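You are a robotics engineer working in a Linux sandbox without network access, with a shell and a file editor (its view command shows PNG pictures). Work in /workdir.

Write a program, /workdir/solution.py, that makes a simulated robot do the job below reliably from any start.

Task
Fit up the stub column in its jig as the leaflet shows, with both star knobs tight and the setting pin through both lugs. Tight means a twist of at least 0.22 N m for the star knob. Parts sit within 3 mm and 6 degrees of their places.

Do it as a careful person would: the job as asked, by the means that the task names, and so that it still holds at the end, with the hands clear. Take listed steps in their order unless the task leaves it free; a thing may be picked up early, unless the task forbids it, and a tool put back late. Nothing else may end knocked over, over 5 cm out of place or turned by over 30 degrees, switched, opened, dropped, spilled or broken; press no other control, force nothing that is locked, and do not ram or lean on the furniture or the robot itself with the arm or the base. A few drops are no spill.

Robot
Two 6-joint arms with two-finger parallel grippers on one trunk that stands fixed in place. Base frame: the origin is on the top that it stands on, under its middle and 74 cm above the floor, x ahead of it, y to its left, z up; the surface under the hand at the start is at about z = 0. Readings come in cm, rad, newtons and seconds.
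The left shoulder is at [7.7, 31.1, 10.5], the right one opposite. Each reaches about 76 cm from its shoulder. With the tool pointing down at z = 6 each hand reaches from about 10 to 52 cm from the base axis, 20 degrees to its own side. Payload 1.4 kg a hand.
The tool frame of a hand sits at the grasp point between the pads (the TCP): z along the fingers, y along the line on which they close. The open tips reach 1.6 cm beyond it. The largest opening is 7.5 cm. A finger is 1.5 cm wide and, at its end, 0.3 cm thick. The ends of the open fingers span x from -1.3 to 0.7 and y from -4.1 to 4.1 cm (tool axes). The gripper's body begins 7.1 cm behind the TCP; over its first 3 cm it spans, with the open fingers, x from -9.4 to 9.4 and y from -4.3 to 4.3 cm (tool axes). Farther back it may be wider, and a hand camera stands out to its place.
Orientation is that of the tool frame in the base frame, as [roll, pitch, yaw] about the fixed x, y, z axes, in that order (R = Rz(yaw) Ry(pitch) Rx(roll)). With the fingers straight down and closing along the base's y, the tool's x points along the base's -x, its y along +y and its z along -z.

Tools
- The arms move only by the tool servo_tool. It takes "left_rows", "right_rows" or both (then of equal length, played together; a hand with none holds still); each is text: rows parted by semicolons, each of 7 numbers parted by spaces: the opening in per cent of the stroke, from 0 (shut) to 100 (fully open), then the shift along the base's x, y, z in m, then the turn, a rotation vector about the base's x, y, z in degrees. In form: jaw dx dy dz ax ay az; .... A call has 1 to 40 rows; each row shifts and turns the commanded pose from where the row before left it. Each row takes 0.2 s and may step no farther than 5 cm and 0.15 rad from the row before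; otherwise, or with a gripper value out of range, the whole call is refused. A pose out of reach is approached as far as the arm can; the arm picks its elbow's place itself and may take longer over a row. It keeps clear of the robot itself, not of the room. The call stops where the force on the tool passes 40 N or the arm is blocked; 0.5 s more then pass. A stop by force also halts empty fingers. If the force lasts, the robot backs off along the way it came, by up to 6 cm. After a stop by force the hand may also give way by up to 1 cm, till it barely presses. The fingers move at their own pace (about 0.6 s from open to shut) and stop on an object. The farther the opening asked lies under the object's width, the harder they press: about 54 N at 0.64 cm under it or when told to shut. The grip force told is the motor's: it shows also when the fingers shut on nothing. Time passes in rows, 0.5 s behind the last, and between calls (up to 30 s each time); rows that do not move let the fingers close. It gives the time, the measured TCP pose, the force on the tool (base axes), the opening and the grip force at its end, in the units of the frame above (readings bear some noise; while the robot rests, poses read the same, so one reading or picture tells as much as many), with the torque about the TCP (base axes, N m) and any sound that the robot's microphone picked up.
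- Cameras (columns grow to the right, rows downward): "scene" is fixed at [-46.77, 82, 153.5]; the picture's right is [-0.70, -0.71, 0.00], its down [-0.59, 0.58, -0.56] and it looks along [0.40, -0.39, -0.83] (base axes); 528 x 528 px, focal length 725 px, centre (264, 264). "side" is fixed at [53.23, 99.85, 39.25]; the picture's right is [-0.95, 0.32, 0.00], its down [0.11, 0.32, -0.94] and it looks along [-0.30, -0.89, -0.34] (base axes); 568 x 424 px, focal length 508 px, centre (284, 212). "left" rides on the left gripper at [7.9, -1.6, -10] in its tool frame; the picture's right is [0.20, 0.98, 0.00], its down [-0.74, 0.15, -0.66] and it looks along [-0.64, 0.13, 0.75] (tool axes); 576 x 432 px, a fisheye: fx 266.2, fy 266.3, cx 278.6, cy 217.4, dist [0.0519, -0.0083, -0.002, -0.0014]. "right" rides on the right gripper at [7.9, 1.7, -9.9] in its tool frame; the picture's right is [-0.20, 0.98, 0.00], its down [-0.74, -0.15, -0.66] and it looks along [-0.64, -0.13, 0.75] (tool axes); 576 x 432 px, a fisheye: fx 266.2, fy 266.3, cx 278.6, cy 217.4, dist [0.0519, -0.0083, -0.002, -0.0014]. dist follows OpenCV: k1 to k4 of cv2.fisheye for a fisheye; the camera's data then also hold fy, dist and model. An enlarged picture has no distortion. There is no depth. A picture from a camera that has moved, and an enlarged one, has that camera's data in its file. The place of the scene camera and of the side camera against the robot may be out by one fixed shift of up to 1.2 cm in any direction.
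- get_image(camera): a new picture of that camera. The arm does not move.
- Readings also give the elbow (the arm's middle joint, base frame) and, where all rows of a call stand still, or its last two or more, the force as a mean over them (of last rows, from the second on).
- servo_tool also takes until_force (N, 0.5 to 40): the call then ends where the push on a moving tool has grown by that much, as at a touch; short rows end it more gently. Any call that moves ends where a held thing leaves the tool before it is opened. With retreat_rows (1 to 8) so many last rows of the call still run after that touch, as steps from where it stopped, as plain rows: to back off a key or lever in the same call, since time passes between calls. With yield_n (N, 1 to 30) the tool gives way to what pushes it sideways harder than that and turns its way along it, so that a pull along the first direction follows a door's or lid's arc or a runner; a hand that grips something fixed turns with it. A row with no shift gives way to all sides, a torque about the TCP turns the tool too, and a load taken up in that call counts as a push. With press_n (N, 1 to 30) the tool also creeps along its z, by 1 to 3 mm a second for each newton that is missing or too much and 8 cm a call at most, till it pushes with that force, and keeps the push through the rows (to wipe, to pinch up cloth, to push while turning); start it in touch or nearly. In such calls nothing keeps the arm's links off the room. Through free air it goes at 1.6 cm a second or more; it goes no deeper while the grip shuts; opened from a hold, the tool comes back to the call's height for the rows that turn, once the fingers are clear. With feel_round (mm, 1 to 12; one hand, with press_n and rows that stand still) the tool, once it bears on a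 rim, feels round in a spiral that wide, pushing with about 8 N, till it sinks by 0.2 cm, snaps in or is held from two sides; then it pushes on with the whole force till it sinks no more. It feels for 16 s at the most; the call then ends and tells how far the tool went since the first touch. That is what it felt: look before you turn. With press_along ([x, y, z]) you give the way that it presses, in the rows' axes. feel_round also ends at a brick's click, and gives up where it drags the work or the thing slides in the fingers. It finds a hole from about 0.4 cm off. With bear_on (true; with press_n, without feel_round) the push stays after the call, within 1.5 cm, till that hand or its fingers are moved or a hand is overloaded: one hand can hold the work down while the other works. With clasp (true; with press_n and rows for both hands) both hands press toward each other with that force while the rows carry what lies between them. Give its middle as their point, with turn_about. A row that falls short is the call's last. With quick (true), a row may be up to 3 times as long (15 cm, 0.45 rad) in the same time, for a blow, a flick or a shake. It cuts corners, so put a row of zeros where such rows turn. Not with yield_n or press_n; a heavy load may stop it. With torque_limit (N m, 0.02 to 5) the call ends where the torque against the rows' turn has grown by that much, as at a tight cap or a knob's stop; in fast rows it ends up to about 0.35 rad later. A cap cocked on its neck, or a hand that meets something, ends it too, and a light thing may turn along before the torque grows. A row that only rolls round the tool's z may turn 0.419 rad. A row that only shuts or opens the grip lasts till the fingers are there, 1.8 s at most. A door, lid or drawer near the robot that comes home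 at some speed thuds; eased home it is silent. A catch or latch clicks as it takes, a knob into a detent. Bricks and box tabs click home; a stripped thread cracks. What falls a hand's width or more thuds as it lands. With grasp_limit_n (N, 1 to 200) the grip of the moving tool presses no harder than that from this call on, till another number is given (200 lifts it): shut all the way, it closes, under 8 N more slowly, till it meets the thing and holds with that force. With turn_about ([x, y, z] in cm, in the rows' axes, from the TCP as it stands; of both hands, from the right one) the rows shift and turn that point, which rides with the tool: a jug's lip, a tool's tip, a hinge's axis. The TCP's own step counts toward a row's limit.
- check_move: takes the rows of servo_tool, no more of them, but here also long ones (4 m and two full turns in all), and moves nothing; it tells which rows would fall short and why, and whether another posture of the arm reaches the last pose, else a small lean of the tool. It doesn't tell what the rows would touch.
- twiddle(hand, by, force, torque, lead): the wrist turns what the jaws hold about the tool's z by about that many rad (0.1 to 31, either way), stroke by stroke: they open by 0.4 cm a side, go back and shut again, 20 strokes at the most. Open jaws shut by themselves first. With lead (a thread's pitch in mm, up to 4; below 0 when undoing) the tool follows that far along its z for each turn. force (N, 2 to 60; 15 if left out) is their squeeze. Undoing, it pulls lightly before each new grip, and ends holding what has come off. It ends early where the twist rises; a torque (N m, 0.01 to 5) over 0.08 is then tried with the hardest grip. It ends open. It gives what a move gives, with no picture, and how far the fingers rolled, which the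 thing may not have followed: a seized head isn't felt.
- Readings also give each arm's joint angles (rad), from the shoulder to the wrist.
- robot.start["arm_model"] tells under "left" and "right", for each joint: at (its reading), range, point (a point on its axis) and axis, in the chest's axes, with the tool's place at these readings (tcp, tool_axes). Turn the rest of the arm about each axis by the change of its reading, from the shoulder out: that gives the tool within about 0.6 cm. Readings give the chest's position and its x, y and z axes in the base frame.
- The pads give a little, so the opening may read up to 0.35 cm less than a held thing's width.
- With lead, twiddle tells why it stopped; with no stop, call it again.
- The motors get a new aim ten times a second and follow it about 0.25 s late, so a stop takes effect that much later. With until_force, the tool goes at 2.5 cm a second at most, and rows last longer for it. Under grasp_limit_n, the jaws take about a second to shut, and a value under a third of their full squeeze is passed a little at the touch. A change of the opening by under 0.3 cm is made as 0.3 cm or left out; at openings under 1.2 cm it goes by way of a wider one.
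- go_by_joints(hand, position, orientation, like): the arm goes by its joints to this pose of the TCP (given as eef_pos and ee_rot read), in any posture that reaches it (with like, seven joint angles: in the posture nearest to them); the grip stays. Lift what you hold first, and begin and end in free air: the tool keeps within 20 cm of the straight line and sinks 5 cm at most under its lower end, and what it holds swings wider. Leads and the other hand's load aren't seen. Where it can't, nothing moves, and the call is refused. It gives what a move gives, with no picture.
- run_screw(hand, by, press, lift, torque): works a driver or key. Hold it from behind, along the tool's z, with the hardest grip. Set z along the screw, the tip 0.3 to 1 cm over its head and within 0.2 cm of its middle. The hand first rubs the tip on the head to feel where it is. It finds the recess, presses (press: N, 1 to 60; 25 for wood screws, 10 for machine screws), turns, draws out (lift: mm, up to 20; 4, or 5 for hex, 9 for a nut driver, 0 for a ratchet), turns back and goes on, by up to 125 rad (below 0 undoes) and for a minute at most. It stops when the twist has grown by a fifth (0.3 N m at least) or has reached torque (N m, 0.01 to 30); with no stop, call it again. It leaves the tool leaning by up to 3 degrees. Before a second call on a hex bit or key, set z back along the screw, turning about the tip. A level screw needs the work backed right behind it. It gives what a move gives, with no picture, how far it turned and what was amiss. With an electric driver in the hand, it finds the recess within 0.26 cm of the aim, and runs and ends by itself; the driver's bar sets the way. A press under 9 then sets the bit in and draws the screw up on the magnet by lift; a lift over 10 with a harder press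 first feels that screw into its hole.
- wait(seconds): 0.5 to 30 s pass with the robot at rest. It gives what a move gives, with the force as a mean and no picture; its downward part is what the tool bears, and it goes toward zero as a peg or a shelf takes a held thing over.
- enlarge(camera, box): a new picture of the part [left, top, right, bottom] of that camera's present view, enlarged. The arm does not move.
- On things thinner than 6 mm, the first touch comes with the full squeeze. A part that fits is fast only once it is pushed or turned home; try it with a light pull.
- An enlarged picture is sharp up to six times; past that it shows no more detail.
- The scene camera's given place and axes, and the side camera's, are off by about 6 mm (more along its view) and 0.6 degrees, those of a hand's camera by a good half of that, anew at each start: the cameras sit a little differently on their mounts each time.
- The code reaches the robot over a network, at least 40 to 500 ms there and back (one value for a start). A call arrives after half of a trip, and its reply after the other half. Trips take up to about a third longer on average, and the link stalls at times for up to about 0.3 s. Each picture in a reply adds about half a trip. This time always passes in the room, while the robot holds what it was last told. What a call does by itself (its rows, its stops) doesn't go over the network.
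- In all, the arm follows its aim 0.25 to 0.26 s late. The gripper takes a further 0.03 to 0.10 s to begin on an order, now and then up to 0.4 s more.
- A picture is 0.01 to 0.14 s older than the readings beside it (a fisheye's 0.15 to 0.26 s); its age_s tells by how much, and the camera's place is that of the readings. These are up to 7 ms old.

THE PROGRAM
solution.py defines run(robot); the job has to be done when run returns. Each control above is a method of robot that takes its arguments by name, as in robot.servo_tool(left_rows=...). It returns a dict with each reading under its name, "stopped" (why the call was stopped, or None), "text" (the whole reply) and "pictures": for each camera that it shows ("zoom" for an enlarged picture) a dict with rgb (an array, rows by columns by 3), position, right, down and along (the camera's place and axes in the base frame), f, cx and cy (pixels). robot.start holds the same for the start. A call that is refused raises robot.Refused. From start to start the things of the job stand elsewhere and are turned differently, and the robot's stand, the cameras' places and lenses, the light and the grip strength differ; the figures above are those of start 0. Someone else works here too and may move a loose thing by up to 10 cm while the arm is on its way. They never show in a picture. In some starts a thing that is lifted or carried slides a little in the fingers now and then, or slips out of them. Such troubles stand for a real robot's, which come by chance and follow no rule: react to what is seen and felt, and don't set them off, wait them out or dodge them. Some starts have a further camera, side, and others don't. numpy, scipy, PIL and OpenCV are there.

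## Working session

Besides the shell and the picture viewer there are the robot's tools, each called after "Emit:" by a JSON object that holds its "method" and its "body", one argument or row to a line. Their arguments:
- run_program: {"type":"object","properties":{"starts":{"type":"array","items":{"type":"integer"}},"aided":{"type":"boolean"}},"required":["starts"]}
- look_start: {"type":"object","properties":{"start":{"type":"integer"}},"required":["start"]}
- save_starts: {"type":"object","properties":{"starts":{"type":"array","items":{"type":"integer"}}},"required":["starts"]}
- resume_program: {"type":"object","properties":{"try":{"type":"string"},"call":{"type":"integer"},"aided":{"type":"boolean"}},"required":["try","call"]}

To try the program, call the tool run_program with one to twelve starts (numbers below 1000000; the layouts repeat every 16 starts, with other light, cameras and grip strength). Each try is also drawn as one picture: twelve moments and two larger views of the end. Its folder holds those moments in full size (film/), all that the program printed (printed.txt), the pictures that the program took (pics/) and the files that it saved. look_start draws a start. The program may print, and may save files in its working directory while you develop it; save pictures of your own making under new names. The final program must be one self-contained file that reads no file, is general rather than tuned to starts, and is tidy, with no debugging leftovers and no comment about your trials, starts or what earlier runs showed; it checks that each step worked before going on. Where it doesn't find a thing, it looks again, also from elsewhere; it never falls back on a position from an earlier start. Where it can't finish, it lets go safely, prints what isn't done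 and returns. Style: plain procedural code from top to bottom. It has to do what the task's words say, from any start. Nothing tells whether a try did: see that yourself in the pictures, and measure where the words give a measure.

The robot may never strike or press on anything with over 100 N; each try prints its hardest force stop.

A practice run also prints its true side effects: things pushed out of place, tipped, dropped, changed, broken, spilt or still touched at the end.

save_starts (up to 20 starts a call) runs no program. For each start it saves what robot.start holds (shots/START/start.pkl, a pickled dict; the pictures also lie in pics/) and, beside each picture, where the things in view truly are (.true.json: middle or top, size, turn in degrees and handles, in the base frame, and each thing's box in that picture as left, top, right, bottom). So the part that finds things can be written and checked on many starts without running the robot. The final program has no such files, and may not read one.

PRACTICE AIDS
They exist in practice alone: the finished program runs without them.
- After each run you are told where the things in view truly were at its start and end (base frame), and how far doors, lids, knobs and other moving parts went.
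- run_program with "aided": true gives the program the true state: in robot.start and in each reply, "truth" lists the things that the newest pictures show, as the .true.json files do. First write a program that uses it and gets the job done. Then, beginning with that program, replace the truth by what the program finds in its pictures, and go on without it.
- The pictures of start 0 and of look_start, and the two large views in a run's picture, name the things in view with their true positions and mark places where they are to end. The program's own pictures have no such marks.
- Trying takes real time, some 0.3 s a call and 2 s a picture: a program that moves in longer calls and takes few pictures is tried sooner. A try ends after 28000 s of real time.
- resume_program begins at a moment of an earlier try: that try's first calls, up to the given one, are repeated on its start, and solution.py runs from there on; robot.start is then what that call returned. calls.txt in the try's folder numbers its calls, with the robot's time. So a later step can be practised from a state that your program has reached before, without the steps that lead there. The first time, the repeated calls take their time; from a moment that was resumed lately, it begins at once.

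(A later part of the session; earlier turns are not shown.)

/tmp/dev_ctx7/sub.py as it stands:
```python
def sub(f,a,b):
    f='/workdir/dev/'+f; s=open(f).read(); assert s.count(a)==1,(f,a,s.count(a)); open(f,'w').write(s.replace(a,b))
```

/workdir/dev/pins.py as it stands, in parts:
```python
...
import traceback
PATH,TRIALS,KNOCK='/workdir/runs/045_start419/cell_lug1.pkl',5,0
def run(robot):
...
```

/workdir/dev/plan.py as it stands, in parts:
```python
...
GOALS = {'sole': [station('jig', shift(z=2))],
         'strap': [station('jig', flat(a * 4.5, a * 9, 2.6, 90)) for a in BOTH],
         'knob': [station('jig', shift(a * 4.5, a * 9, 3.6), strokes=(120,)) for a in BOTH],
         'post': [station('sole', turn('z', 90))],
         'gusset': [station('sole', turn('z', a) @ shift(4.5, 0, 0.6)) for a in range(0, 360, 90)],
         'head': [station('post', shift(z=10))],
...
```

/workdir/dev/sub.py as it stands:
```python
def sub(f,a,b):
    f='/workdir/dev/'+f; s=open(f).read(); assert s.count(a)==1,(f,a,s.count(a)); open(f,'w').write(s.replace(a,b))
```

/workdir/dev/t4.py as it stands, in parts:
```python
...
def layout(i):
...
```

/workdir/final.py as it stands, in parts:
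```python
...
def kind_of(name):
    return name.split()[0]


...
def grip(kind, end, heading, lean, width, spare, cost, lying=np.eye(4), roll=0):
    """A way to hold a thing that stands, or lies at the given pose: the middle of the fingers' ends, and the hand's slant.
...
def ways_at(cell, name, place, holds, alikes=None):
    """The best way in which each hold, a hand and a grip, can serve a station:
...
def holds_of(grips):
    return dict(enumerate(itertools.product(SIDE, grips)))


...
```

View /tmp/a.png

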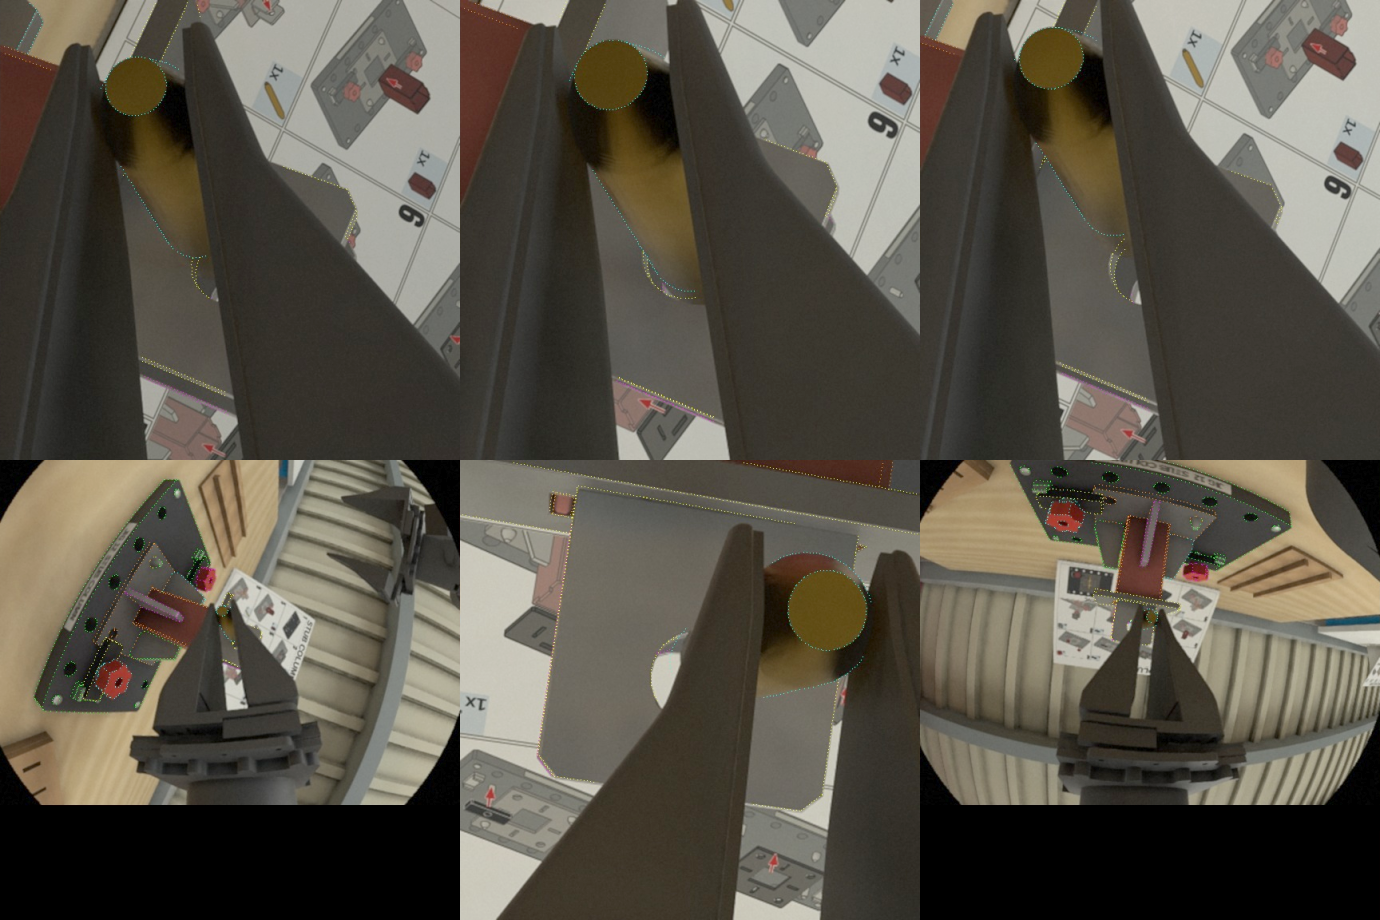

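```bash
cd /workdir; cat dev/t4.py; sed -n 1,329p dev/plan.py
```

```text
from plan import *
import json,glob,sys
JP={0:(32,15),1:(32,-1),2:(32,24),3:(32,25),4:(27,5),5:(32,15),6:(30.4,4.5),7:(31.4,5),8:(32,15),9:(32,15),10:(32,5),11:(33,25),12:(31,-5.5),13:(39.8,15.6),14:(32,15),15:(32,15)}
def layout(i):
    class R: start=pickle.load(open(f'/workdir/shots/{i}/start.pkl','rb'))
    cell=new_cell(R); cell['unseen']=[]; cell['bench']=((GROUND[...,0]>0)&(GROUND[...,0]<70)&(abs(GROUND[...,1])<55)).astype(np.uint8)
    th={}
    for f in glob.glob(f'/workdir/shots/{i}/pics/*.true.json'):
        for t in json.load(open(f))['things']: th[(t['name'],tuple(t['centre']))]=t
    L=lambda n:[flat(*t['centre'][:2],0,t['yaw']) for t in th.values() if t['name']==n]
    T=cell['things']; J=flat(*JP[i],0,-45 if i==13 else 0); T.update(group(cell,'jig',J))
    T.update(group(cell,'rest',L('plate rest')[0]))
    T.update(group(cell,'holder',L('setting pin')[0]@turn('z',90)@shift(-4.25,5.5)))
    T.update(group(cell,'leaflet',flat(43,-13,0,-6) if i==12 else J@shift(22,0)))
    T.update(group(cell,'post',L('square post')[0]))
    for k in(0,1): T.update(group(cell,f'strap {k+1}',L('clamp strap')[k])); T.update(group(cell,f'knob {k+1}',L('star knob')[k]))
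    for h in SIDE: cell[h]['offsets']=np.array([0,0,0,float(os.environ.get('J4',0)),0,float(os.environ.get('J6',0))])
    return cell
def play(cell,upto=None):
    T=cell['things']; out=[]
    for kind,goals in GOALS.items():
        if kind==upto: break
        names=[n for n in T if kind_of(n)==kind]; goals=list(goals)
        while goals:
            k=int(np.argmax([min(choose(cell,n,g).get('cost',np.inf) for n in names) for g in goals])); goal=goals.pop(k)
            stops=goals if kind=='gusset' else []
            p,n=min(((choose(cell,n,goal),n) for n in names),key=lambda e:e[0].get('cost',np.inf))
            if p.get('cost',np.inf)>9: p,n=min(((choose(cell,n,goal,stops),n) for n in names),key=lambda e:e[0].get('cost',np.inf))
            names.remove(n); s=''
            for leg in range(3):
                if not p: s+='FAIL'; break
                s+=f"{p['hand'][0]}{p['grip']['lean']}{'/%d'%p['to']['stroke'] if p['to']['stroke'] else ''}({p['cost']:.0f})"
                if p['place'] is goal: break
                T[n].update(p['place']); s+='>' if p['place']['parent'] else '_'; p=choose(cell,n,goal,stops)
            T[n].update(parent=goal['parent'],at=goal['at']); out.append(kind[:2]+':'+s)
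    return out
if __name__=='__main__':
  for i in (map(int,sys.argv[1:]) if sys.argv[1:] else range(16)):
    t0=time.time(); print(i,' '.join(play(layout(i))),f'{time.time()-t0:.0f}s',flush=True)
from find import *

# ---------------------------------------------------------------- choosing hands and grips

def sine(degrees):
    return np.sin(np.radians(degrees))


def toe(lean):
    """How far the lowest corner of a leaning finger lies under the middle of its end."""
    return max(0.5 * sine(lean), -0.76 * sine(lean))


def grip(kind, end, heading, lean, width, spare, cost, lying=np.eye(4), roll=0):
    """A way to hold a thing that stands, or lies at the given pose: the middle of the fingers' ends, and the hand's slant.
    Its exits are the moves, along the fingers or straight up, that take the fingers clear of the thing."""
    tool, exits = inverse(lying) @ aimed(end, heading, lean) @ flat(0, 0, -1.6, roll), []
    fingers = hand_balls('left', 0)[:, :3] * (1, 0, 1)
    for way in [(0, 0, -1)] + [(lying @ tool)[2, :3]] * (lean != 0):
        shifts = np.outer(np.arange(1.5, 9, 0.25), way)
        points = apply(tool, fingers + shifts[:, None])
        gaps = np.min([gaps_to(frame, half, points).min(1) for frame, half in BLOCKS[kind]], 0)
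        exits.append(pose(shifts[np.argmax(gaps > 1.1)]))
    if abs(lean) < 15:
        exits.append(exits[-1] @ shift(z=1.6) @ turn('y', -9) @ shift(z=-1.6))
    return {'tool': tool, 'lean': lean, 'upright': lying[2, 2] > 0.9, 'exits': exits,
            'width': width, 'opening': min(width + 2 * spare, STROKE), 'cost': cost, 'slack': 0.0}


GRIPS = {
    'sole': [grip('sole', (-0.3 + 0.5 * sine(a), side * 4.525, 0.23 + toe(a)), 0, a, 3.95, 0.8, a / 8) for a in (0, 10, 20, 30) for side in BOTH],
    'head': [grip('head', (-0.4 + 1.2 * sine(a), 0, -0.45 + toe(a)), 0, a, 5.6, 0.7, a / 30) for a in (0, 12, 24, 36, 45)]
    + [grip('head', (-0.4 + 0.5 * sine(a), 0, 0.23 + toe(a)), 0, a, 5.6, 0.7, 5 + a / 8) for a in (-15, 0, 15, 30)],
    'strap': [grip('strap', (-0.4 + sine(a), 0, 0.28 + toe(a)), 0, a, 2.4, 0.7, abs(a) / 30) for a in (-30, -15, 0, 12, 24, 34, 42)]
    + [grip('strap', (x, 0, 0.22 + toe(a)), 0, a, 2.4, 0.7, 4) for x, a in ((-2.2, 46), (1, -36))]
    + [grip('strap', (0, -0.4 + 0.5 * sine(a), 0.28 + toe(a)), 90, a, 7.0, 0.3, 6 + abs(a) / 30) for a in (-36, -18, 0, 20, 40)],
    'knob': [grip('knob', (0.9 * sine(a), 0, 0.5), 0, a, 3.3, 0.95, abs(a) / 30) for a in (-28, -14, 0, 12, 24, 36, 44)],
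    'post': [grip('post', apply(turn('z', h), (x, 0, z)), h, a, 5.0, 1.0, abs(a - 15) / 30 + (a > 60)) for h in (0, 90) for x, z, a in
             ((-0.6, 6.8, 0), (0, 6.8, 15), (0.6, 6.8, 30), (1.1, 6.8, 45), (1.3, 7.0, 60), (0.6, 7.8, 70))],
    'gusset': [grip('gusset', (-0.85, 0, 2.7), 180, a, 0.6, 0.6, abs(a - 45) / 15) for a in (38, 45, 54)]
    + [grip('gusset', (-0.9, 0, 2.7), 180, a, 0.6, 0.6, 0.5 + abs(a) / 30) for a in (-24, -12, 0, 12, 24)]
    + [grip('gusset', (-0.6, 0, 3.2), 0, a, 0.6, 0.6, 1 + abs(a) / 15) for a in (-20, -10, 0)]
    + [grip('gusset', (x, 0, z), 0, a, 0.6, 0.6, 2 + a / 10) for x, z, a in ((0.1, 2.6, 7), (0.6, 1.8, 11))],
    'lug': [grip('lug', (-0.5 + 1.8 * sine(a), 0, 1.6 + 0.6 * sine(a)), 0, a, 0.6, 0.5, abs(a) / 45) for a in (-15, 0, 15, 30, 45)]
    + [grip('lug', (0, 0, 3.0), 0, a, 0.6, 0.5, a / 30) for a in (52, 58)],
    'pin': [grip('pin', (x, 0, -0.55), 0, a, 1.2, 0.5, abs(a - 45) / 20) for x, a in ((-3.6, 32), (-3.4, 45), (-3.3, 56))]
    + [grip('pin', (-3.4, 0, -0.55), 180, a, 1.2, 0.5, 1.5) for a in (0, -15, -30)]
    + [grip('pin', (-3.2, 0, toe(a) - 0.37), 0, a, 1.2, 0.5, 6) for a in (30, 42)]
    + [grip('pin', (-3.3, 0, toe(a) - 0.37), 180, a, 1.2, 0.5, 6) for a in (0, -15, -30)]}

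# Grips on the post's top from any side, good only to fetch it from afar.
FETCHES = [grip('post', apply(turn('z', h), (x, 0, z)), h, a, 6.0, 0.75, 3 - 3 * x) for h in range(0, 360, 6)
           for x, z, a in ((0.8, 8.4, 68), (0.6, 9.3, 78), (0, 9.5, 80), (-0.4, 9.5, 80), (-1, 9.5, 77))]

# The poses in which a thing can come to rest on a flat top, and grips that take it up from those that are not upright.
RESTING = {'sole': [np.eye(4)], 'head': [np.eye(4)], 'pin': [shift(z=0.627)],
           'strap': [np.eye(4), shift(0, 0.5, 1.2) @ turn('x', 90)],
           'knob': [np.eye(4), shift(z=2.4) @ turn('x', 180), shift(0, 1.2, 1.76) @ turn('x', 90)],
           'post': [np.eye(4)] + [shift(5, 0, 2.5) @ turn('y', -90) @ turn('z', a) for a in (0, 90)],
           'gusset': [shift(0, 0.88 * a, 0.29) @ turn('x', 90 * a) for a in BOTH]
           + [shift(z=1.9) @ turn('y', -90), shift(z=2.11) @ turn('y', 113.4), shift(z=0.56)],
           'lug': [shift(0, 0.8, 0.29) @ turn('x', 90), shift(z=2.2) @ turn('y', 90), shift(z=4.4) @ turn('y', 180), shift(z=0.56)]}
SLANTS = [(heading, lean) for heading in (0, 180) for lean in (-30, -15, 0, 15, 30, 42)]
RESCUES = {'strap': [grip('strap', (x, 0, 0.7), h, a, 1.0, 0.7, abs(a) / 30, lying=RESTING['strap'][1]) for h, a in SLANTS for x in (-2.6, 2.6)],
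           'knob': [grip('knob', (0, 0, 1.7 + toe(a)), h + 30, a, 2.3, 0.7, abs(a) / 30, lying=RESTING['knob'][1]) for h, a in SLANTS]
           + [grip('knob', (0, 0, 2.2), h, a, 2.4, 0.7, abs(a) / 30, lying=RESTING['knob'][2]) for h, a in SLANTS],
           'post': [grip('post', (1.5, 0, 1.6), h, a, 5.0, 1.0, abs(a) / 30, lying=M) for h, a in SLANTS for M in RESTING['post'][1:]],
           'gusset': [grip('gusset', (-0.05, 0, 0.23 + toe(a)), h + 90, a, 3.7, 0.7, abs(a) / 10, lying=M) for h, a in SLANTS for M in RESTING['gusset'][:2]]
           + [grip('gusset', end, h, a, 0.6, 0.6, abs(a) / 30, lying=M) for h, a in SLANTS
              for end, M in zip([(-0.4, 0, 1.8), (0.4, 0, 1.6)], RESTING['gusset'][2:])],
           'lug': [grip('lug', (0, 0, 0.23 + toe(a)), h + 90, a, 4.4, 0.7, abs(a) / 10, lying=RESTING['lug'][0]) for h, a in SLANTS]
           + [grip('lug', end, h, a, 0.6, 0.6, abs(a) / 30, lying=M) for h, a in SLANTS
              for end, M in zip([(0.3, 0, 2.4), (0, 0, 3.5)], RESTING['lug'][1:])]}

# The turns that leave a thing looking the same.
ALIKE = {kind: [turn('z', a) for a in range(0, 360, step)] for kind, step in
         {'sole': 90, 'head': 180, 'strap': 180, 'knob': 60, 'post': 180, 'gusset': 360, 'lug': 180}.items()}
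ALIKE['pin'] = [turn('xz', (roll, a)) for a in (0, 180) for roll in (0, -15, 15, -30, 30, -45, 45, -60, 60)]

# How high a thing's frame is when it stands on the bench, and how far it is lifted to be clear of its place.
FOOT = {'sole': 0, 'head': 0, 'strap': 0, 'knob': 0, 'post': 0, 'gusset': 0.56, 'lug': 0.56}
LIFT = {'sole': 3.2, 'head': 2.2, 'strap': 3.3, 'knob': 2.6, 'post': 2.4, 'gusset': 2.4, 'lug': 2.0, 'pin': 2.0}

# How far apart along their fingers two hands begin and end when they pass a thing on.
APART = 6.5


def station(parent, at, **marks):
    return {'parent': parent, 'at': at, **marks}


GOALS = {'sole': [station('jig', shift(z=2))],
         'strap': [station('jig', flat(a * 4.5, a * 9, 2.6, 90)) for a in BOTH],
         'knob': [station('jig', shift(a * 4.5, a * 9, 3.6), strokes=(120,)) for a in BOTH],
         'post': [station('sole', turn('z', 90))],
         'gusset': [station('sole', turn('z', a) @ shift(4.5, 0, 0.6)) for a in range(0, 360, 90)],
         'head': [station('post', shift(z=10))],
         'lug': [station('head', shift(0, a * 1.6, 0.6)) for a in BOTH],
         'pin': [station('head', flat(0, 0, 3.2, 90))]}


def where(cell, place):
    return placed(cell['things'], place['parent']) @ place['at']


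def lifted(kind, place, M, more=0.0):
    """The pose from which a held thing goes to M at a station: a gusset keeps off the post, the pin comes endwise."""
    if kind == 'pin' and place['parent'] == 'head':
        return shift(z=0.4 * more) @ M @ shift(-place.get('endwise', 7.6) - 0.5 * more)
    height = (LIFT[kind] if place['parent'] or place.get('perched') else 1.2) + more
    return shift(z=height) @ M @ shift(0.2 * height * (kind == 'gusset' and place['parent'] == 'sole'))


def reach_cost(cell, hand, kind, place, g, way):
    """How awkward it is for an arm to serve a station by a grip, and the joint angles that it passes there."""
    M = where(cell, place) @ way['alike']
    tool = M @ g['tool']
    if way['stroke'] and tool[2, 2] > -0.89:
        return np.inf, None
    strokes = [M @ turn('z', -a) @ g['tool'] for a in np.arange(way['stroke'] + 15, 20, -45)]
    q = [joints_for(cell[hand], passed) for passed in [tool, lifted(kind, place, M) @ g['tool'], tool @ way['exit']] + strokes]
    room = min(leeway(cell[hand], angles) for angles in q) + g['slack'] / 8
    if room < 0.03:
        return np.inf, None
    cost = g['cost'] / 2 + 30 * (1 - way['exit'][2, 2]) + abs(tool[2, 1]) * (3 if place['parent'] == 'holder' else 1)
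    bend = min(angles[2] for angles in q)
    cost += 0.12 / room + 0.12 / (bend - 0.2) ** 2 + np.interp(bend, (0.5, 0.75), (6, 0)) + 0.4 * abs(q[0][4]) + 0.2 * abs(q[0][5])
    if way['stroke']:
        cost += abs(g['lean']) / 8 + 3e4 / way['stroke'] ** 2 - 1.5
    return cost, np.vstack([np.linspace(q[0], end, 12)[[1, 6, 11]] for end in q[1:3]] + q[3:])


def crowding_cost(cell, hand, q, g, blocks):
    """Grows as the fingers, or with a wider berth the rest of the arm, come near to other things or to the parked arm."""
    blocks = blocks + [block(0, 0, 8, 8, -5, 31, links(DRAWN[other(hand)], PARKED[other(hand)])[1])]
    balls = np.unique(np.vstack([hand_balls(hand, g['opening']), hand_balls(hand, g['width'])]), axis=0)
    gap, berth = (clearance(cell, hand, q, balls[rows], blocks).min() + g['slack'] for rows in (balls[:, 3] == 0, balls[:, 3] > 0))
    return 0.2 / gap + 1.2 / (berth - 0.3) if gap > 0.05 and berth > 0.5 else np.inf


def ways_at(cell, name, place, holds, alikes=None):
    """The best way in which each hold, a hand and a grip, can serve a station:
    its cost, the thing's like pose, the fingers' exit and, for a knob, the stroke."""
    kind, ways, blocks = kind_of(name), {}, obstacles(cell, without=[name])
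    for k, (hand, g) in holds.items():
        tries = [{'alike': alike, 'exit': out, 'stroke': stroke} for alike in alikes or ALIKE[kind]
                 for out in g['exits'] for stroke in place.get('strokes', (0,))]
        least = np.inf
        for cost, q, way in sorted(((*reach_cost(cell, hand, kind, place, g, way), way) for way in tries), key=lambda entry: entry[0])[:16]:
            if cost + 0.6 < least:
                cost += crowding_cost(cell, hand, q, g, blocks)
                if cost < least:
                    least, ways[k] = cost, dict(way, cost=cost)
    return ways


def cheapest(here, there):
    """The cost of the best single carry between two stations, and its hold."""
    return min(((here[k]['cost'] + there[k]['cost'], k) for k in here if k in there), default=(np.inf, None))


def bare_spots(cell, name, radius, near):
    """Points of the bench with so much room round them for a thing, the handiest first."""
    room = cv2.distanceTransform((cell['bench'] * ~taken(cell, [name])).astype(np.uint8), cv2.DIST_L2, 5) * CELL
    spots = GROUND[::8, 32::8][room[::8, 32::8] > max(radius, {'sole': 10.5, 'head': 6.5}.get(name, 0))]
    reach = np.linalg.norm(spots[:, None] - [(6, 30), (6, -30)], axis=2).min(1)
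    start, end = (np.linalg.norm(spots - point, axis=1) for point in (placed(cell['things'], name)[:2, 3], near))
    chosen = []
    for spot in spots[np.argsort(end + 0.3 * start + 2 * np.maximum(22 - reach, 0))]:
        if len(chosen) < 70 and all(np.linalg.norm(spot - before) > 5 for before in chosen):
            chosen.append(spot)
    return chosen


def bench_stops(cell, name, goal):
    """Stations on the bare bench at which a thing can wait for a new grip."""
    kind = kind_of(name)
    spots = bare_spots(cell, name, 4.8, where(cell, goal)[:2, 3]) if kind in FOOT else []
    return [station(None, flat(*spot, FOOT[kind], yaw)) for spot in spots for yaw in range(0, 360 // len(ALIKE[kind]), 30)]


def holds_of(grips):
    return dict(enumerate(itertools.product(SIDE, grips)))


def present_hold(cell, name):
    """The hand that holds a thing, and the grip as it truly is."""
    thing = cell['things'][name]
    return thing['parent'], dict(thing['grip'], tool=inverse(thing['at']), cost=0, slack=0.2)


def choose(cell, name, goal, stops=None):
    """The first carry of the best way to the goal, straight or, if stops are given, by one of them or by the bare bench
    for a new grip: its cost, hand and grip, the way at the start, the station and the way there."""
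    thing, kind = cell['things'][name], kind_of(name)
    holds = holds_of(GRIPS[kind])
    there = ways_at(cell, name, goal, holds)
    if thing['parent'] in SIDE:
        holds[-1], here = present_hold(cell, name), {-1: {'cost': 1}} if thing['grip']['upright'] else {}
        there |= ways_at(cell, name, goal, {-1: holds[-1]})
    else:
        here = ways_at(cell, name, thing, holds)
    for k, way in (*here.items(), *there.items()):
        way['cost'] += 2.5 * cell['failures'].count((name, holds[k][0], holds[k][1]['lean']))
    direct, key = cheapest(here, there)
    best, place, ways = direct, goal, there
    if best > 9 and here and there and stops is not None:
        for count, stop in enumerate(stops + bench_stops(cell, name, goal)):
            via = ways_at(cell, name, stop, {k: holds[k] for k in here})
            first, first_key = cheapest(here, via)
            if first < best:
                second, _ = cheapest(ways_at(cell, name, stop, {k: holds[k] for k in there if k >= 0}), there)
                cost = first + second + (stop['parent'] is None) * FOOT[kind] * 3
                if cost < best and second < direct - 1:
                    best, key, place, ways = cost, first_key, stop, via
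            if best < 9 + count / 8:
                break
    if key is None:
        return {}
    return {'cost': best, 'hand': holds[key][0], 'grip': holds[key][1], 'from': here[key], 'place': place, 'to': ways[key]}


def takings(kind, giver, held):
    """The ways in which the other hand can close on a thing that is held by a grip: a cost, its grip's number and the like pose."""
    blocks, found = hand_blocks(giver, held['width'], held['tool']) + hand_blocks(giver, held['opening'], held['tool']), []
    for (k, g), alike in itertools.product(enumerate(GRIPS[kind]), ALIKE[kind]):
        tools = np.array([alike @ g['tool'] @ shift(z=-back) for back in (0, 1.5, 3, APART)])
        balls = carried(tools, np.vstack([hand_balls(other(giver), g[key]) for key in ('width', 'opening')]))
        gap = min((gaps_to(frame, half, balls[..., :3]) - 1.3 * balls[..., 3]).min() for frame, half in blocks)
        if gap > 0.15:
            found.append((1.5 / gap, k, alike))
    return sorted(found, key=lambda entry: entry[0])


def choose_rescue(cell, name):
    """The best way to take up a thing, however it lies, so that the other hand can take it over."""
    kind, plans = kind_of(name), []
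    if cell['things'][name]['parent'] in SIDE:
        return dict(zip(('hand', 'grip'), present_hold(cell, name)))
    holds = holds_of(GRIPS[kind] + RESCUES.get(kind, []))
    for k, way in ways_at(cell, name, cell['things'][name], holds).items():
        hand, g = holds[k]
        for cost, _, _ in takings(kind, hand, g)[:1]:
            cost += way['cost'] + 2.5 * cell['failures'].count((name, hand, g['lean']))
            plans.append({'cost': cost, 'hand': hand, 'grip': g, 'from': way})
    return min(plans, key=lambda plan: plan['cost'], default={})


def choose_fetch(cell, name):
    """How a hand best gets hold of the post where it stands out of good reach."""
    holds = holds_of(FETCHES if name == 'post' else [])
    ways = ways_at(cell, name, cell['things'][name], holds, [np.eye(4)])
    plans = [{'cost': way['cost'], 'hand': holds[k][0], 'grip': holds[k][1], 'from': way, 'fetch': True} for k, way in ways.items()]
    return min(plans, key=lambda plan: plan['cost'], default={})


def choose_drag(cell, name):
    """How the shut fingertips best press their lowest corner on a low thing's middle, where a strap or a knob has a hole,
    and draw it to where it is easily taken."""
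    kind, thing = kind_of(name), cell['things'][name]
    points, blocks = skin(kind, thing['at']), obstacles(cell, without=[name])
    if thing['parent'] or kind == 'sole' or np.ptp(points[:, 2]) > 7:
        return {}
    top = np.r_[apply(thing['at'], middle_of(kind))[:2], points[:, 2].max() + 0.5]

    def press(heading, lean, roll):
        tips = apply(aimed((0, 0, 0), heading, lean) @ turn('z', roll), list(itertools.product((0.37, -0.75), (-0.3, 0.3), [0])))
        return grip(kind, top - tips[tips[:, 2] < tips[:, 2].min() + 0.05].mean(0), heading, lean, 0, 0, 9 / abs(lean), thing['at'], roll)

    presses = holds_of(itertools.starmap(press, itertools.product(range(0, 360, 20), (-38, -22, 22, 42), (0, -45, 45, -68, 68))))
    here, plans = ways_at(cell, name, thing, presses, [np.eye(4)]), []
    presses = {k: presses[k] for k in sorted(here, key=lambda k: here[k]['cost'])[:12]}
    inland = GROUND[cv2.erode(cell['bench'], np.ones((30, 30))) > 0]
    for far, angle in itertools.product((3, 6, 10, 14), range(0, 360, 30)):
        step = apply(turn('z', angle), (far, 0, 0))
        path = points[::3] + np.linspace((0, 0, 0.15), step + (0, 0, 0.15), 2 * far)[:, None]
        if np.abs(inland - (top + step)[:2]).max(1).min() < 1 and all(gaps_to(frame, half, path).min() > 0 for frame, half in blocks):
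            halfway, end = (station(None, pose(part * step) @ thing['at']) for part in (0.5, 1))
            takes = sorted(way['cost'] for way in ways_at(cell, name, end, holds_of(GRIPS[kind] + RESCUES.get(kind, []))).values())
            on_the_way = ways_at(cell, name, halfway, presses, [np.eye(4)])
            cost, k = cheapest(here, ways_at(cell, name, end, {k: presses[k] for k in on_the_way}, [np.eye(4)]))
            if k is not None:
                cost += far / 4 + np.minimum(takes + [40] * 3, 40)[:3].mean()
                plans.append({'cost': cost, 'hand': presses[k][0], 'grip': presses[k][1], 'from': here[k], 'drag': step})
    return min(plans, key=lambda plan: plan['cost'], default={})


def next_move(cell, name, goal, stops, stuck):
    """The plan for a thing's next move. The arms' margins from their own limits are lessened only where there is none."""
    for daring in (0, 0.7, 1.4):
        for hand in SIDE:
            cell[hand]['daring'] = daring
        if ways_at(cell, name, goal, holds_of(GRIPS[kind_of(name)])):
            plan = choose(cell, name, goal, stops) or choose_rescue(cell, name)
            if cell['things'][name]['parent'] not in SIDE and (stuck or plan.get('cost', np.inf) > 25):
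                plan = choose_drag(cell, name) or choose_fetch(cell, name) or plan
            if plan:
                return plan
    raise Trouble(f'no hand can take the {name} from where it is to its place')


def choose_meeting(cell, name, goal):
    """Where two hands best pass a held thing on: the giver's joint angles, and the taker's grip and way."""
    kind, (giver, held) = kind_of(name), present_hold(cell, name)
    taker, rng = other(giver), np.random.default_rng(len(cell['failures']))
    there = ways_at(cell, name, goal, {k: (taker, g) for k, g in enumerate(GRIPS[kind])})
    options = sorted(((cost + there.get(k, {'cost': 8 + GRIPS[kind][k]['cost']})['cost'], GRIPS[kind][k], alike)
                      for cost, k, alike in takings(kind, giver, held)), key=lambda option: option[0])[:8]

    def strain(hand, tool):
        q = [joints_for(cell[hand], tool @ shift(z=-back)) for back in (0, APART)]
        room = min(leeway(cell[hand], angles) for angles in q)
        return (0.5 / room + 0.5 / q[0][2] ** 2, np.array(q)) if room > 0.15 else (np.inf, None)

    choices = []
    for R in Rotation.random(8000, random_state=rng).as_matrix():
        M = pose(rng.uniform((18, -18, 10), (42, 18, 32)), R)
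        first, giving = strain(giver, M @ held['tool'])
        for cost, g, alike in options if first < np.inf else []:
            second, taking = strain(taker, M @ alike @ g['tool'])
            choices += [(cost + first + second + M[2, 3] / 10, giving, taking, g, alike)] * int(second < np.inf)
    blocks = obstacles(cell)
    for cost, giving, taking, g, alike in sorted(choices, key=lambda choice: choice[0]):
        giver_arm = arm_blocks(cell, giver, giving[0])
        if (clearance(cell, giver, giving, load_balls(cell, giver), blocks).min() > 2.5
                and clearance(cell, taker, taking, hand_balls(taker, g['opening']), blocks + giver_arm[:3]).min() > 2.5):
            note('MEET', giver, cost, len(choices), g['lean'], giving[0], taking[0])
            return giving[0], g, {'alike': alike, 'exit': shift(z=-APART)}
    raise Trouble(f'the {name} cannot be passed to the other hand')
```

```bash
cd /workdir/dev; cat > t8.py <<'E'
from t4 import *
G=[grip('pin', (x, 0, -0.55), 0, a, 1.2, 0.5, 0) for x, a in ((-3.6, 32),(-3.5,37),(-3.45,41), (-3.4, 45),(-3.35,50), (-3.3, 56))]+[grip('pin', (-3.4, 0, -0.55), 180, a, 1.2, 0.5, 0) for a in (0, -15, -30)]
for i in map(int,sys.argv[1:]):
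    cell=layout(i); T=cell['things']
    for kind,goals in GOALS.items():
        if kind!='pin':
            for n,g in zip([n for n in T if kind_of(n)==kind],goals): T[n].update(parent=g['parent'],at=g['at'])
    holds=holds_of(G); here=ways_at(cell,'pin',T['pin'],holds); there=ways_at(cell,'pin',GOALS['pin'][0],holds)
    print(i,' '.join(f"{holds[k][0][0]}{holds[k][1]['lean']}:{here[k]['cost']+there[k]['cost']:.1f}" for k in here if k in there),flush=True)
E
OPENBLAS_NUM_THREADS=1 python t8.py 0 1 2 3 4 5 6 7 8 9 10 11 12 13 14 15
```

```text
0 l32:4.0 l37:5.3 l41:6.4 l45:10.0 l0:5.7 r32:3.1 r37:3.3 r41:3.3 r45:3.4 r50:3.6 r56:5.2 r0:3.8 r-15:4.2 r-30:8.1
1 l32:9.5 l0:9.4 l-15:13.0 r32:2.7 r37:2.7 r41:2.8 r45:2.9 r50:3.2 r56:5.1 r0:3.6 r-15:6.3
2 l32:2.2 l37:2.2 l41:2.3 l45:2.4 l50:2.9 l56:5.1 r32:3.7 r37:4.1 r41:4.9 r0:4.1 r-15:3.9 r-30:4.3
3 l32:4.4 l37:5.7 l41:7.1 r32:3.8 r37:4.8 r0:4.0 r-15:5.2
4 l32:9.5 l0:6.5 l-15:8.8 r0:3.6
5 l32:4.5 l37:4.1 l41:4.1 l45:4.2 l50:4.3 l56:4.9 l0:8.7 r32:2.6 r37:2.7 r41:2.7 r45:2.8 r50:3.1 r56:5.0 r0:3.9
6 l32:6.6 l37:7.1 l41:7.3 l45:7.9 l50:12.3 l0:6.1 l-15:8.3 l-30:13.8 r32:6.6 r0:3.5 r-15:4.0 r-30:11.4
7 l32:8.0 l37:7.9 l41:8.6 l0:6.1 r32:5.5 r37:6.3 r41:7.5 r45:9.0 r0:3.5 r-15:4.3
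8 l32:3.8 l37:4.5 l41:5.2 l45:5.9 l50:8.2 l0:7.8 r32:3.1 r37:3.2 r41:3.2 r45:3.2 r50:3.4 r56:5.2 r0:3.8 r-15:3.9 r-30:4.6
9 l32:4.1 l37:5.1 l41:6.2 l0:9.9 r32:3.2 r37:3.3 r41:3.4 r45:3.5 r50:3.6 r56:5.2 r0:3.8 r-15:3.9 r-30:4.6
10 l32:8.8 l0:6.2 r32:2.6 r37:2.7 r41:2.8 r45:2.9 r50:3.1 r56:4.9 r0:3.9
11 l32:3.4 l37:3.8 l41:4.5 l45:5.1 l50:6.4 r32:3.7 r37:4.3 r41:6.1 r0:4.1
12 l32:16.7 l0:14.0 l-15:23.9 r32:2.9 r37:3.0 r41:3.2 r45:3.3 r50:3.6 r56:5.6 r0:5.6
13 l32:2.2 l37:2.3 l41:2.3 l45:2.3 l50:2.3 l56:3.9 r32:4.0 r37:4.3 r41:4.7 r45:5.5 r0:3.6 r-15:3.7 r-30:3.7
14 l32:4.7 l37:4.8 l41:5.0 l45:5.3 l50:5.8 l56:6.9 l0:6.1 r32:2.5 r37:2.6 r41:2.6 r45:2.7 r50:3.0 r56:4.8 r0:3.9
15 l32:3.4 l37:3.6 l41:2.5 l45:2.4 l50:2.6 l56:4.2 r32:2.8 r37:2.9 r41:2.9 r45:3.0 r50:3.3 r56:5.0 r0:3.9 r-15:4.7 r-30:5.1
```

```bash
cd /workdir; for r in 043_start307 043_start315 045_start427; do echo == $r; awk '/PICK pin/{p=1} p' runs/$r/log.txt | grep -E "PICK|TROUBLE|SLID|^  pin|gripped|lined" | cut -c1-130 | head -24; done
```

```text
== 043_start307
PICK pin right lean 45 cost 3.72 t 2500.9
  gripped [-0.04 -0.03 -0.12 -1.14  0.08 -0.26]
  lined 1.68 1.64 [-7.42 -1.61 -0.5  -1.54  0.07  0.55]
TROUBLE something holds the pin up None 
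  lined 1.29 2.24 [-7.67 -1.29  0.38 -1.12 -1.1   1.6 ]
TROUBLE something holds the pin up None 
  lined 1.51 2.34 [-7.86 -0.99  1.11 -0.6  -1.16  1.95]
TROUBLE something holds the pin up None 
PICK pin right lean 32 cost 6.32 t 2646.0
  gripped [ 0.33 -0.01  0.05 -0.52  0.57 -0.16]
  lined 0.15 0.61 [-7.45  0.02  0.    0.05  0.33 -0.51]
  lined 0.31 0.39 [-7.33 -0.09  0.08 -0.01 -0.23 -0.31]
  lined 0.13 0.25 [-7.73 -0.01 -0.    0.01  0.05  0.24]
  pin -7.1 [-7.53  0.23  0.09 -0.02 -0.14  0.36] [-1.6   0.02 -0.02]
  pin -6.52 [-6.49  0.25  0.3   0.19 -0.11 -0.44] [-1.6   0.03 -0.02]
  pin -5.94 [-5.96  0.15  0.15 -0.01 -0.13  0.43] [-1.59  0.01  0.  ]
  pin -5.37 [-5.44  0.03  0.09  0.44  0.19 -0.16] [-1.62  0.01 -0.01]
  pin -4.79 [-4.67  0.07  0.14 -0.   -0.16  0.09] [-1.63 -0.    0.  ]
  pin -4.21 [-4.19  0.07  0.15 -0.19 -0.37  0.09] [-1.63 -0.    0.  ]
  pin -3.63 [-3.63 -0.02  0.12 -0.02  0.2   0.1 ] [-1.63 -0.01  0.01]
  pin -3.06 [-3.12 -0.03  0.08  0.12  0.12  0.15] [-1.6  0.   0. ]
  pin -2.48 [-2.52 -0.03  0.03  0.26 -0.2  -0.21] [-1.61 -0.02  0.03]
  pin -1.9 [-1.78  0.04 -0.03  0.36 -0.47 -0.28] [-1.62  0.01 -0.01]
== 043_start315
PICK pin right lean 32 cost 4.0 t 2584.0
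  gripped [ 0.01  0.01 -0.09  0.35  0.27  0.7 ]
TROUBLE the right arm was stopped on its way stopped in row 7 (right hand): the held thing left the tool; the commanded pose is no
PICK pin right lean 0 cost 6.4 t 2693.6
  gripped [ 0.08 -0.01  0.13 -0.57 -0.84  1.1 ]
  lined 0.16 0.4 [-7.7  -0.05 -0.12  0.35 -0.18  0.08]
  lined 0.07 0.21 [-7.62  0.02 -0.06 -0.15  0.14  0.03]
  pin -7.1 [-7.03 -0.08  0.15 -0.01  0.15 -0.27] [-1.61  0.01 -0.01]
  pin -6.52 [-6.58  0.31 -0.04  0.05 -0.22 -0.47] [-1.61  0.04 -0.05]
  pin -5.94 [-6.    0.25 -0.03  0.21 -0.44  0.13] [-1.62  0.04 -0.05]
  pin -5.37 [-5.37  0.08 -0.02 -0.12 -0.11  0.37] [-1.59  0.03 -0.04]
  pin -4.79 [-4.6   0.07 -0.11 -0.13  0.28 -0.19] [-1.59  0.03 -0.05]
  pin -4.21 [-4.34  0.13 -0.1  -0.06  0.38 -0.24] [-1.58  0.03 -0.04]
  pin -3.63 [-3.73 -0.   -0.11 -0.12  0.19  0.16] [-1.59  0.04 -0.06]
  pin -3.06 [-3.03 -0.   -0.12  0.08  0.08 -0.01] [-1.59  0.04 -0.05]
  pin -2.48 [-2.45 -0.03 -0.06  0.05 -0.33 -0.03] [-1.59  0.04 -0.05]
  pin -1.9 [-1.95 -0.02 -0.05  0.03 -0.32 -0.02] [-1.6   0.03 -0.04]
== 045_start427
PICK pin left lean 32 cost 3.99 t 2638.0
  gripped [-0.05 -0.01 -0.11 -0.2   0.45 -0.55]
  lined 0.13 0.55 [-7.47  0.03  0.04  0.15  0.49 -0.21]
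  pin -7.1 [-7.11 -0.09  0.01  0.12 -0.18  0.48] [-1.6  0.   0. ]
  pin -6.52 [-6.55  0.13 -0.18  0.03  0.54  0.1 ] [-1.59  0.01  0.  ]
  pin -5.94 [-5.92  0.04 -0.19  0.47  0.03 -0.55] [-1.58  0.    0.01]
  pin -5.37 [-5.46  0.02 -0.07 -0.09 -0.51 -0.17] [-1.58 -0.    0.01]
  pin -4.79 [-4.47 -0.1  -0.02 -0.14 -0.84  0.13] [-1.6  -0.02  0.  ]
  pin -4.21 [-4.19 -0.11  0.   -0.14 -0.64  0.37] [-1.6  -0.01  0.  ]
  pin -3.63 [-3.62 -0.03  0.02  0.01 -0.36  0.28] [-1.61 -0.   -0.  ]
  pin -3.06 [-3.09 -0.02  0.01 -0.16 -0.    0.04] [-1.61 -0.01  0.  ]
  pin -2.48 [-2.45 -0.01  0.01  0.12 -0.26  0.08] [-1.61 -0.02 -0.  ]
  pin -1.9 [-1.84 -0.01  0.1   0.13 -0.05  0.06] [-1.62 -0.02  0.  ]
```

```bash
cd /workdir/dev; python - <<'E'
from sub import sub
sub('plan.py',"""    'pin': [grip('pin', (x, 0, -0.55), 0, a, 1.2, 0.5, abs(a - 45) / 20) for x, a in ((-3.6, 32), (-3.4, 45), (-3.3, 56))]
    + [grip('pin', (-3.4, 0, -0.55), 180, a, 1.2, 0.5, 1.5) for a in (0, -15, -30)]""",
"""    'pin': [grip('pin', (x, 0, -0.55), 0, a, 1.2, 0.5, cost) for x, a, cost in ((-3.6, 32, 3), (-3.4, 45, 0), (-3.3, 56, 0.5))]
    + [grip('pin', (-3.4, 0, -0.55), 180, a, 1.2, 0.5, 0.8) for a in (0, -15, -30)]""")
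sub('pins.py',"'/workdir/runs/045_start419/cell_lug1.pkl',5,0","'/workdir/runs/045_start421/cell_lug1.pkl',3,1.2")
E
cp pins.py ../solution.py; ls ../runs/045_start421/*.pkl; grep -n "checkpoint lug" ../runs/045_start421/log.txt
```

```text
../runs/045_start421/cell_carriedgusset1.pkl
../runs/045_start421/cell_carriedgusset2.pkl
../runs/045_start421/cell_carriedgusset3.pkl
../runs/045_start421/cell_carriedgusset4.pkl
../runs/045_start421/cell_carriedhead.pkl
../runs/045_start421/cell_carriedknob1.pkl
../runs/045_start421/cell_carriedknob2.pkl
../runs/045_start421/cell_carriedlug1.pkl
../runs/045_start421/cell_carriedlug2.pkl
../runs/045_start421/cell_carriedpin.pkl
../runs/045_start421/cell_carriedpost.pkl
../runs/045_start421/cell_carriedsole.pkl
../runs/045_start421/cell_carriedstrap1.pkl
../runs/045_start421/cell_carriedstrap2.pkl
../runs/045_start421/cell_fail.pkl
../runs/045_start421/cell_gusset1.pkl
../runs/045_start421/cell_gusset2.pkl
../runs/045_start421/cell_gusset3.pkl
../runs/045_start421/cell_gusset4.pkl
../runs/045_start421/cell_head.pkl
../runs/045_start421/cell_knob1.pkl
../runs/045_start421/cell_knob2.pkl
../runs/045_start421/cell_lug1.pkl
../runs/045_start421/cell_lug2.pkl
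../runs/045_start421/cell_post.pkl
../runs/045_start421/cell_sole.pkl
../runs/045_start421/cell_strap1.pkl
../runs/045_start421/cell_strap2.pkl
../runs/045_start421/cell_survey.pkl
../runs/045_start421/cell_trouble0.pkl
../runs/045_start421/cell_trouble1.pkl
../runs/045_start421/cell_trouble2.pkl
../runs/045_start421/cell_trouble3.pkl
../runs/045_start421/cell_trouble4.pkl
../runs/045_start421/cell_trouble5.pkl
../runs/045_start421/cell_trouble6.pkl
../runs/045_start421/cell_trouble7.pkl
../runs/045_start421/cell_trouble8.pkl
1098:== checkpoint lug 2 call 1287 time 2225.3 MB 417
1169:== checkpoint lug 1 call 1359 time 2320.3 MB 417
```

Emit:
{"method": "resume_program", "body": {
  "try": "045_start421",
  "call": 1359
}}

```text
start 421: the program ran to its end; ended at 4771 s after 1890 calls; force stops 0; side effects: none; picture: runs/047_start421/film.png
truly, at the start (base frame, cm): sole plate middle [18.2, 41.6, 2.3], turned -85.0 degrees; slotted head plate middle [31.2, 42.7, 2.3], turned -85.0 degrees; square post middle [45.0, 20.8, 5.3], turned -70.0 degrees; stiffener gusset middle [29.7, -9.3, 4.7], turned 179.0 degrees; stiffener gusset middle [29.6, -14.2, 4.7], turned 179.0 degrees; stiffener gusset middle [29.5, -19.2, 4.7], turned 179.0 degrees; stiffener gusset middle [29.4, -24.2, 4.7], turned 179.0 degrees; fork lug middle [38.2, -9.4, 3.9], turned 179.0 degrees; fork lug middle [38.0, -14.4, 3.9], turned 179.0 degrees; setting pin middle [37.9, -22.4, 3.4], turned -91.0 degrees; clamp strap middle [47.2, 37.3, 0.5], turned 76.0 degrees; clamp strap middle [54.9, 45.5, 0.5], turned 70.0 degrees; star knob middle [19.7, -15.2, 1.2], turned -88.0 degrees; star knob middle [46.0, -10.9, 1.2], turned 132.0 degrees; gusset holder middle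 [33.7, -16.8, 1.6], turned -91.0 degrees; plate rest middle [23.4, 42.1, 1.0], turned -85.0 degrees
truly, at the end (base frame, cm): sole plate middle [32.0, 15.0, 2.3], turned 90.0 degrees; slotted head plate middle [32.0, 15.1, 12.3], turned 90.0 degrees; square post middle [32.0, 15.1, 7.3], turned -90.0 degrees; stiffener gusset middle [32.0, 19.5, 5.3], turned 91.0 degrees; stiffener gusset middle [27.6, 15.0, 5.3], turned -180.0 degrees; stiffener gusset middle [32.1, 10.6, 5.3], turned -90.0 degrees; stiffener gusset middle [36.4, 15.0, 5.3], turned 0.0 degrees; fork lug middle [33.6, 15.1, 14.5], turned -91.0 degrees; fork lug middle [30.5, 15.2, 14.5], turned -90.0 degrees; setting pin middle [32.1, 15.1, 15.1], turned 89.0 degrees; clamp strap middle [36.4, 24.0, 3.1], turned 90.0 degrees; clamp strap middle [27.6, 6.0, 3.1], turned -90.0 degrees; star knob middle [36.5, 24.0, 4.8], turned 32.0 degrees; star knob middle [27.5, 6.0, 4.8], turned -148.0 degrees; plate rest middle [23.4, 42.1, 1.0], turned -85.0 degrees; gusset holder middle [33.7, -16.8, 1.6], turned -91.0 degrees
```

```bash
cd /workdir; grep -E "== TRIAL|TROUBLE|UPSET|SLID|PICK|DONE|TRUE|RECOGNISE|MEET|DRAG|TOUCH|IN PLACE" runs/047_start421/log.txt | cut -c1-170; grep -c "^  pin" runs/047_start421/log.txt
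```

```text
UPSET {}
PICK pin right lean 45 cost 2.9 t 2348.3
== TRIAL 0
== TRIAL 1
== TRIAL 2
UPSET {}
TROUBLE the pin does not find the hole None 
UPSET {}
TROUBLE the pin does not go straight through the lugs None 
UPSET {}
TROUBLE the pin does not find the hole None 
UPSET {}
PICK pin right lean 42 cost 13.48 t 3544.7
IN PLACE pin 0.29 [0. 0. 0. 0. 0. 0.]
IN PLACE pin 0.28 [0. 0. 0. 0. 0. 0.]
TROUBLE the pin is not in its place None 
RECOGNISE 213 pin 0 [30.67 15.11 12.6 ] [0.15, 0.13, 0.12, 0.07] 0.15 97.0 [[ 0.14  0.27  0.95]
RECOGNISE 214 pin 0 [20.8 14.2  1.2] [0.76, 0.63, 0.77, 0.67] 0.76 117.0 [[-0.16  0.12  0.98]
RECOGNISE 215 pin 1 [24.9  12.33  3.12] [0.69, 0.67, 0.68, 0.64, 0.67, 0.69, 0.5, 0.67] 0.69 238.0 [[-0.36 -0.42  0.83]
UPSET {'lug 1': array([31.81, 15.1 , 14.39]), 'lug 2': array([33.53, 15.2 , 14.7 ])}
RECOGNISE 232 lug 1 0 [31.81 15.1  12.6 ] [0.48, 0.47, 0.47, 0.43] 0.48 302.0 [[ 0.99 -0.01  0.13]
RECOGNISE 233 lug 1 1 [32.47 15.01 13.  ] [0.49, 0.49, 0.49, 0.49, 0.15, 0.19, 0.49, 0.18] 0.49 432.0 [[ 1.   -0.   -0.  ]
RECOGNISE 236 lug 2 0 [33.53 15.2  12.6 ] [0.38, 0.38, 0.37, 0.22] 0.38 164.0 [[ 0.13 -0.1  -0.99]
RECOGNISE 237 lug 2 1 [37.26 13.57 13.96] [0.09, 0.19, 0.08, 0.04, 0.32, 0.24, 0.08, 0.3] 0.32 240.0 [[-0.5   0.47  0.72]
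RECOGNISE 238 lug 2 0 [42.8 13.   1.2] [0.68, 0.67, 0.66, 0.61] 0.68 230.0 [[ 0.82 -0.55 -0.15]
RECOGNISE 239 lug 2 1 [41.18 13.53  2.32] [0.68, 0.68, 0.67, 0.68, 0.0, 0.16, 0.06, 0.05] 0.68 248.0 [[ 0.82 -0.55 -0.15]
PICK lug 1 left lean 15 cost 3.44 t 3990.5
MEET left 5.71 520 52 [-0.9   0.4   1.8  -0.26 -0.08 -0.02] [-0.02  0.05  2.03  0.33  0.83 -0.05]
IN PLACE lug 1 0.73 [ 0.11  0.02  0.01  0.24 -0.2  -0.91]
DONE lug 1 t 4113.2
DRAG lug 2 left -22 [3.  5.2 0. ] 7.49
RECOGNISE 263 lug 2 0 [45.2 16.6  1.2] [0.77, 0.75, 0.62, 0.63] 0.77 251.0 [[ 0.84 -0.44 -0.33]
RECOGNISE 264 lug 2 1 [43.69 16.78  1.48] [0.77, 0.77, 0.47, 0.76, 0.77, 0.77, 0.77, 0.77] 0.77 448.0 [[ 0.84 -0.44 -0.33]
PICK lug 2 left lean 15 cost 6.97 t 4215.0
MEET left 5.57 433 52 [-0.9   0.4   1.8  -0.24 -0.09 -0.04] [-0.02  0.05  2.03  0.33  0.83 -0.05]
IN PLACE lug 2 0.75 [ 0.09 -0.03  0.02 -0.02 -0.5   0.19]
DONE lug 2 t 4388.1
UPSET {}
PICK pin right lean -15 cost 5.8 t 4416.9
IN PLACE pin 0.86 [-0.12 -0.07 -0.08  0.77  1.14 -0.28]
DONE pin t 4641.2
TRUE 0.82 {'lug 1': np.float64(0.10692554255753246), 'lug 2': np.float64(0.11336449521615098)} [0.01 1.77 3.19]
TOUCH pin right 42 1.2
TRUE 0.8 {'lug 1': np.float64(0.40791302572009586), 'lug 2': np.float64(0.42151922645381373)} [ 0.03 -0.23  3.16]
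TOUCH pin right 52 1.64
TRUE 0.83 {'lug 1': np.float64(0.1124748443745056), 'lug 2': np.float64(0.12593202217531704)} [-0.    0.01  3.19]
149
```

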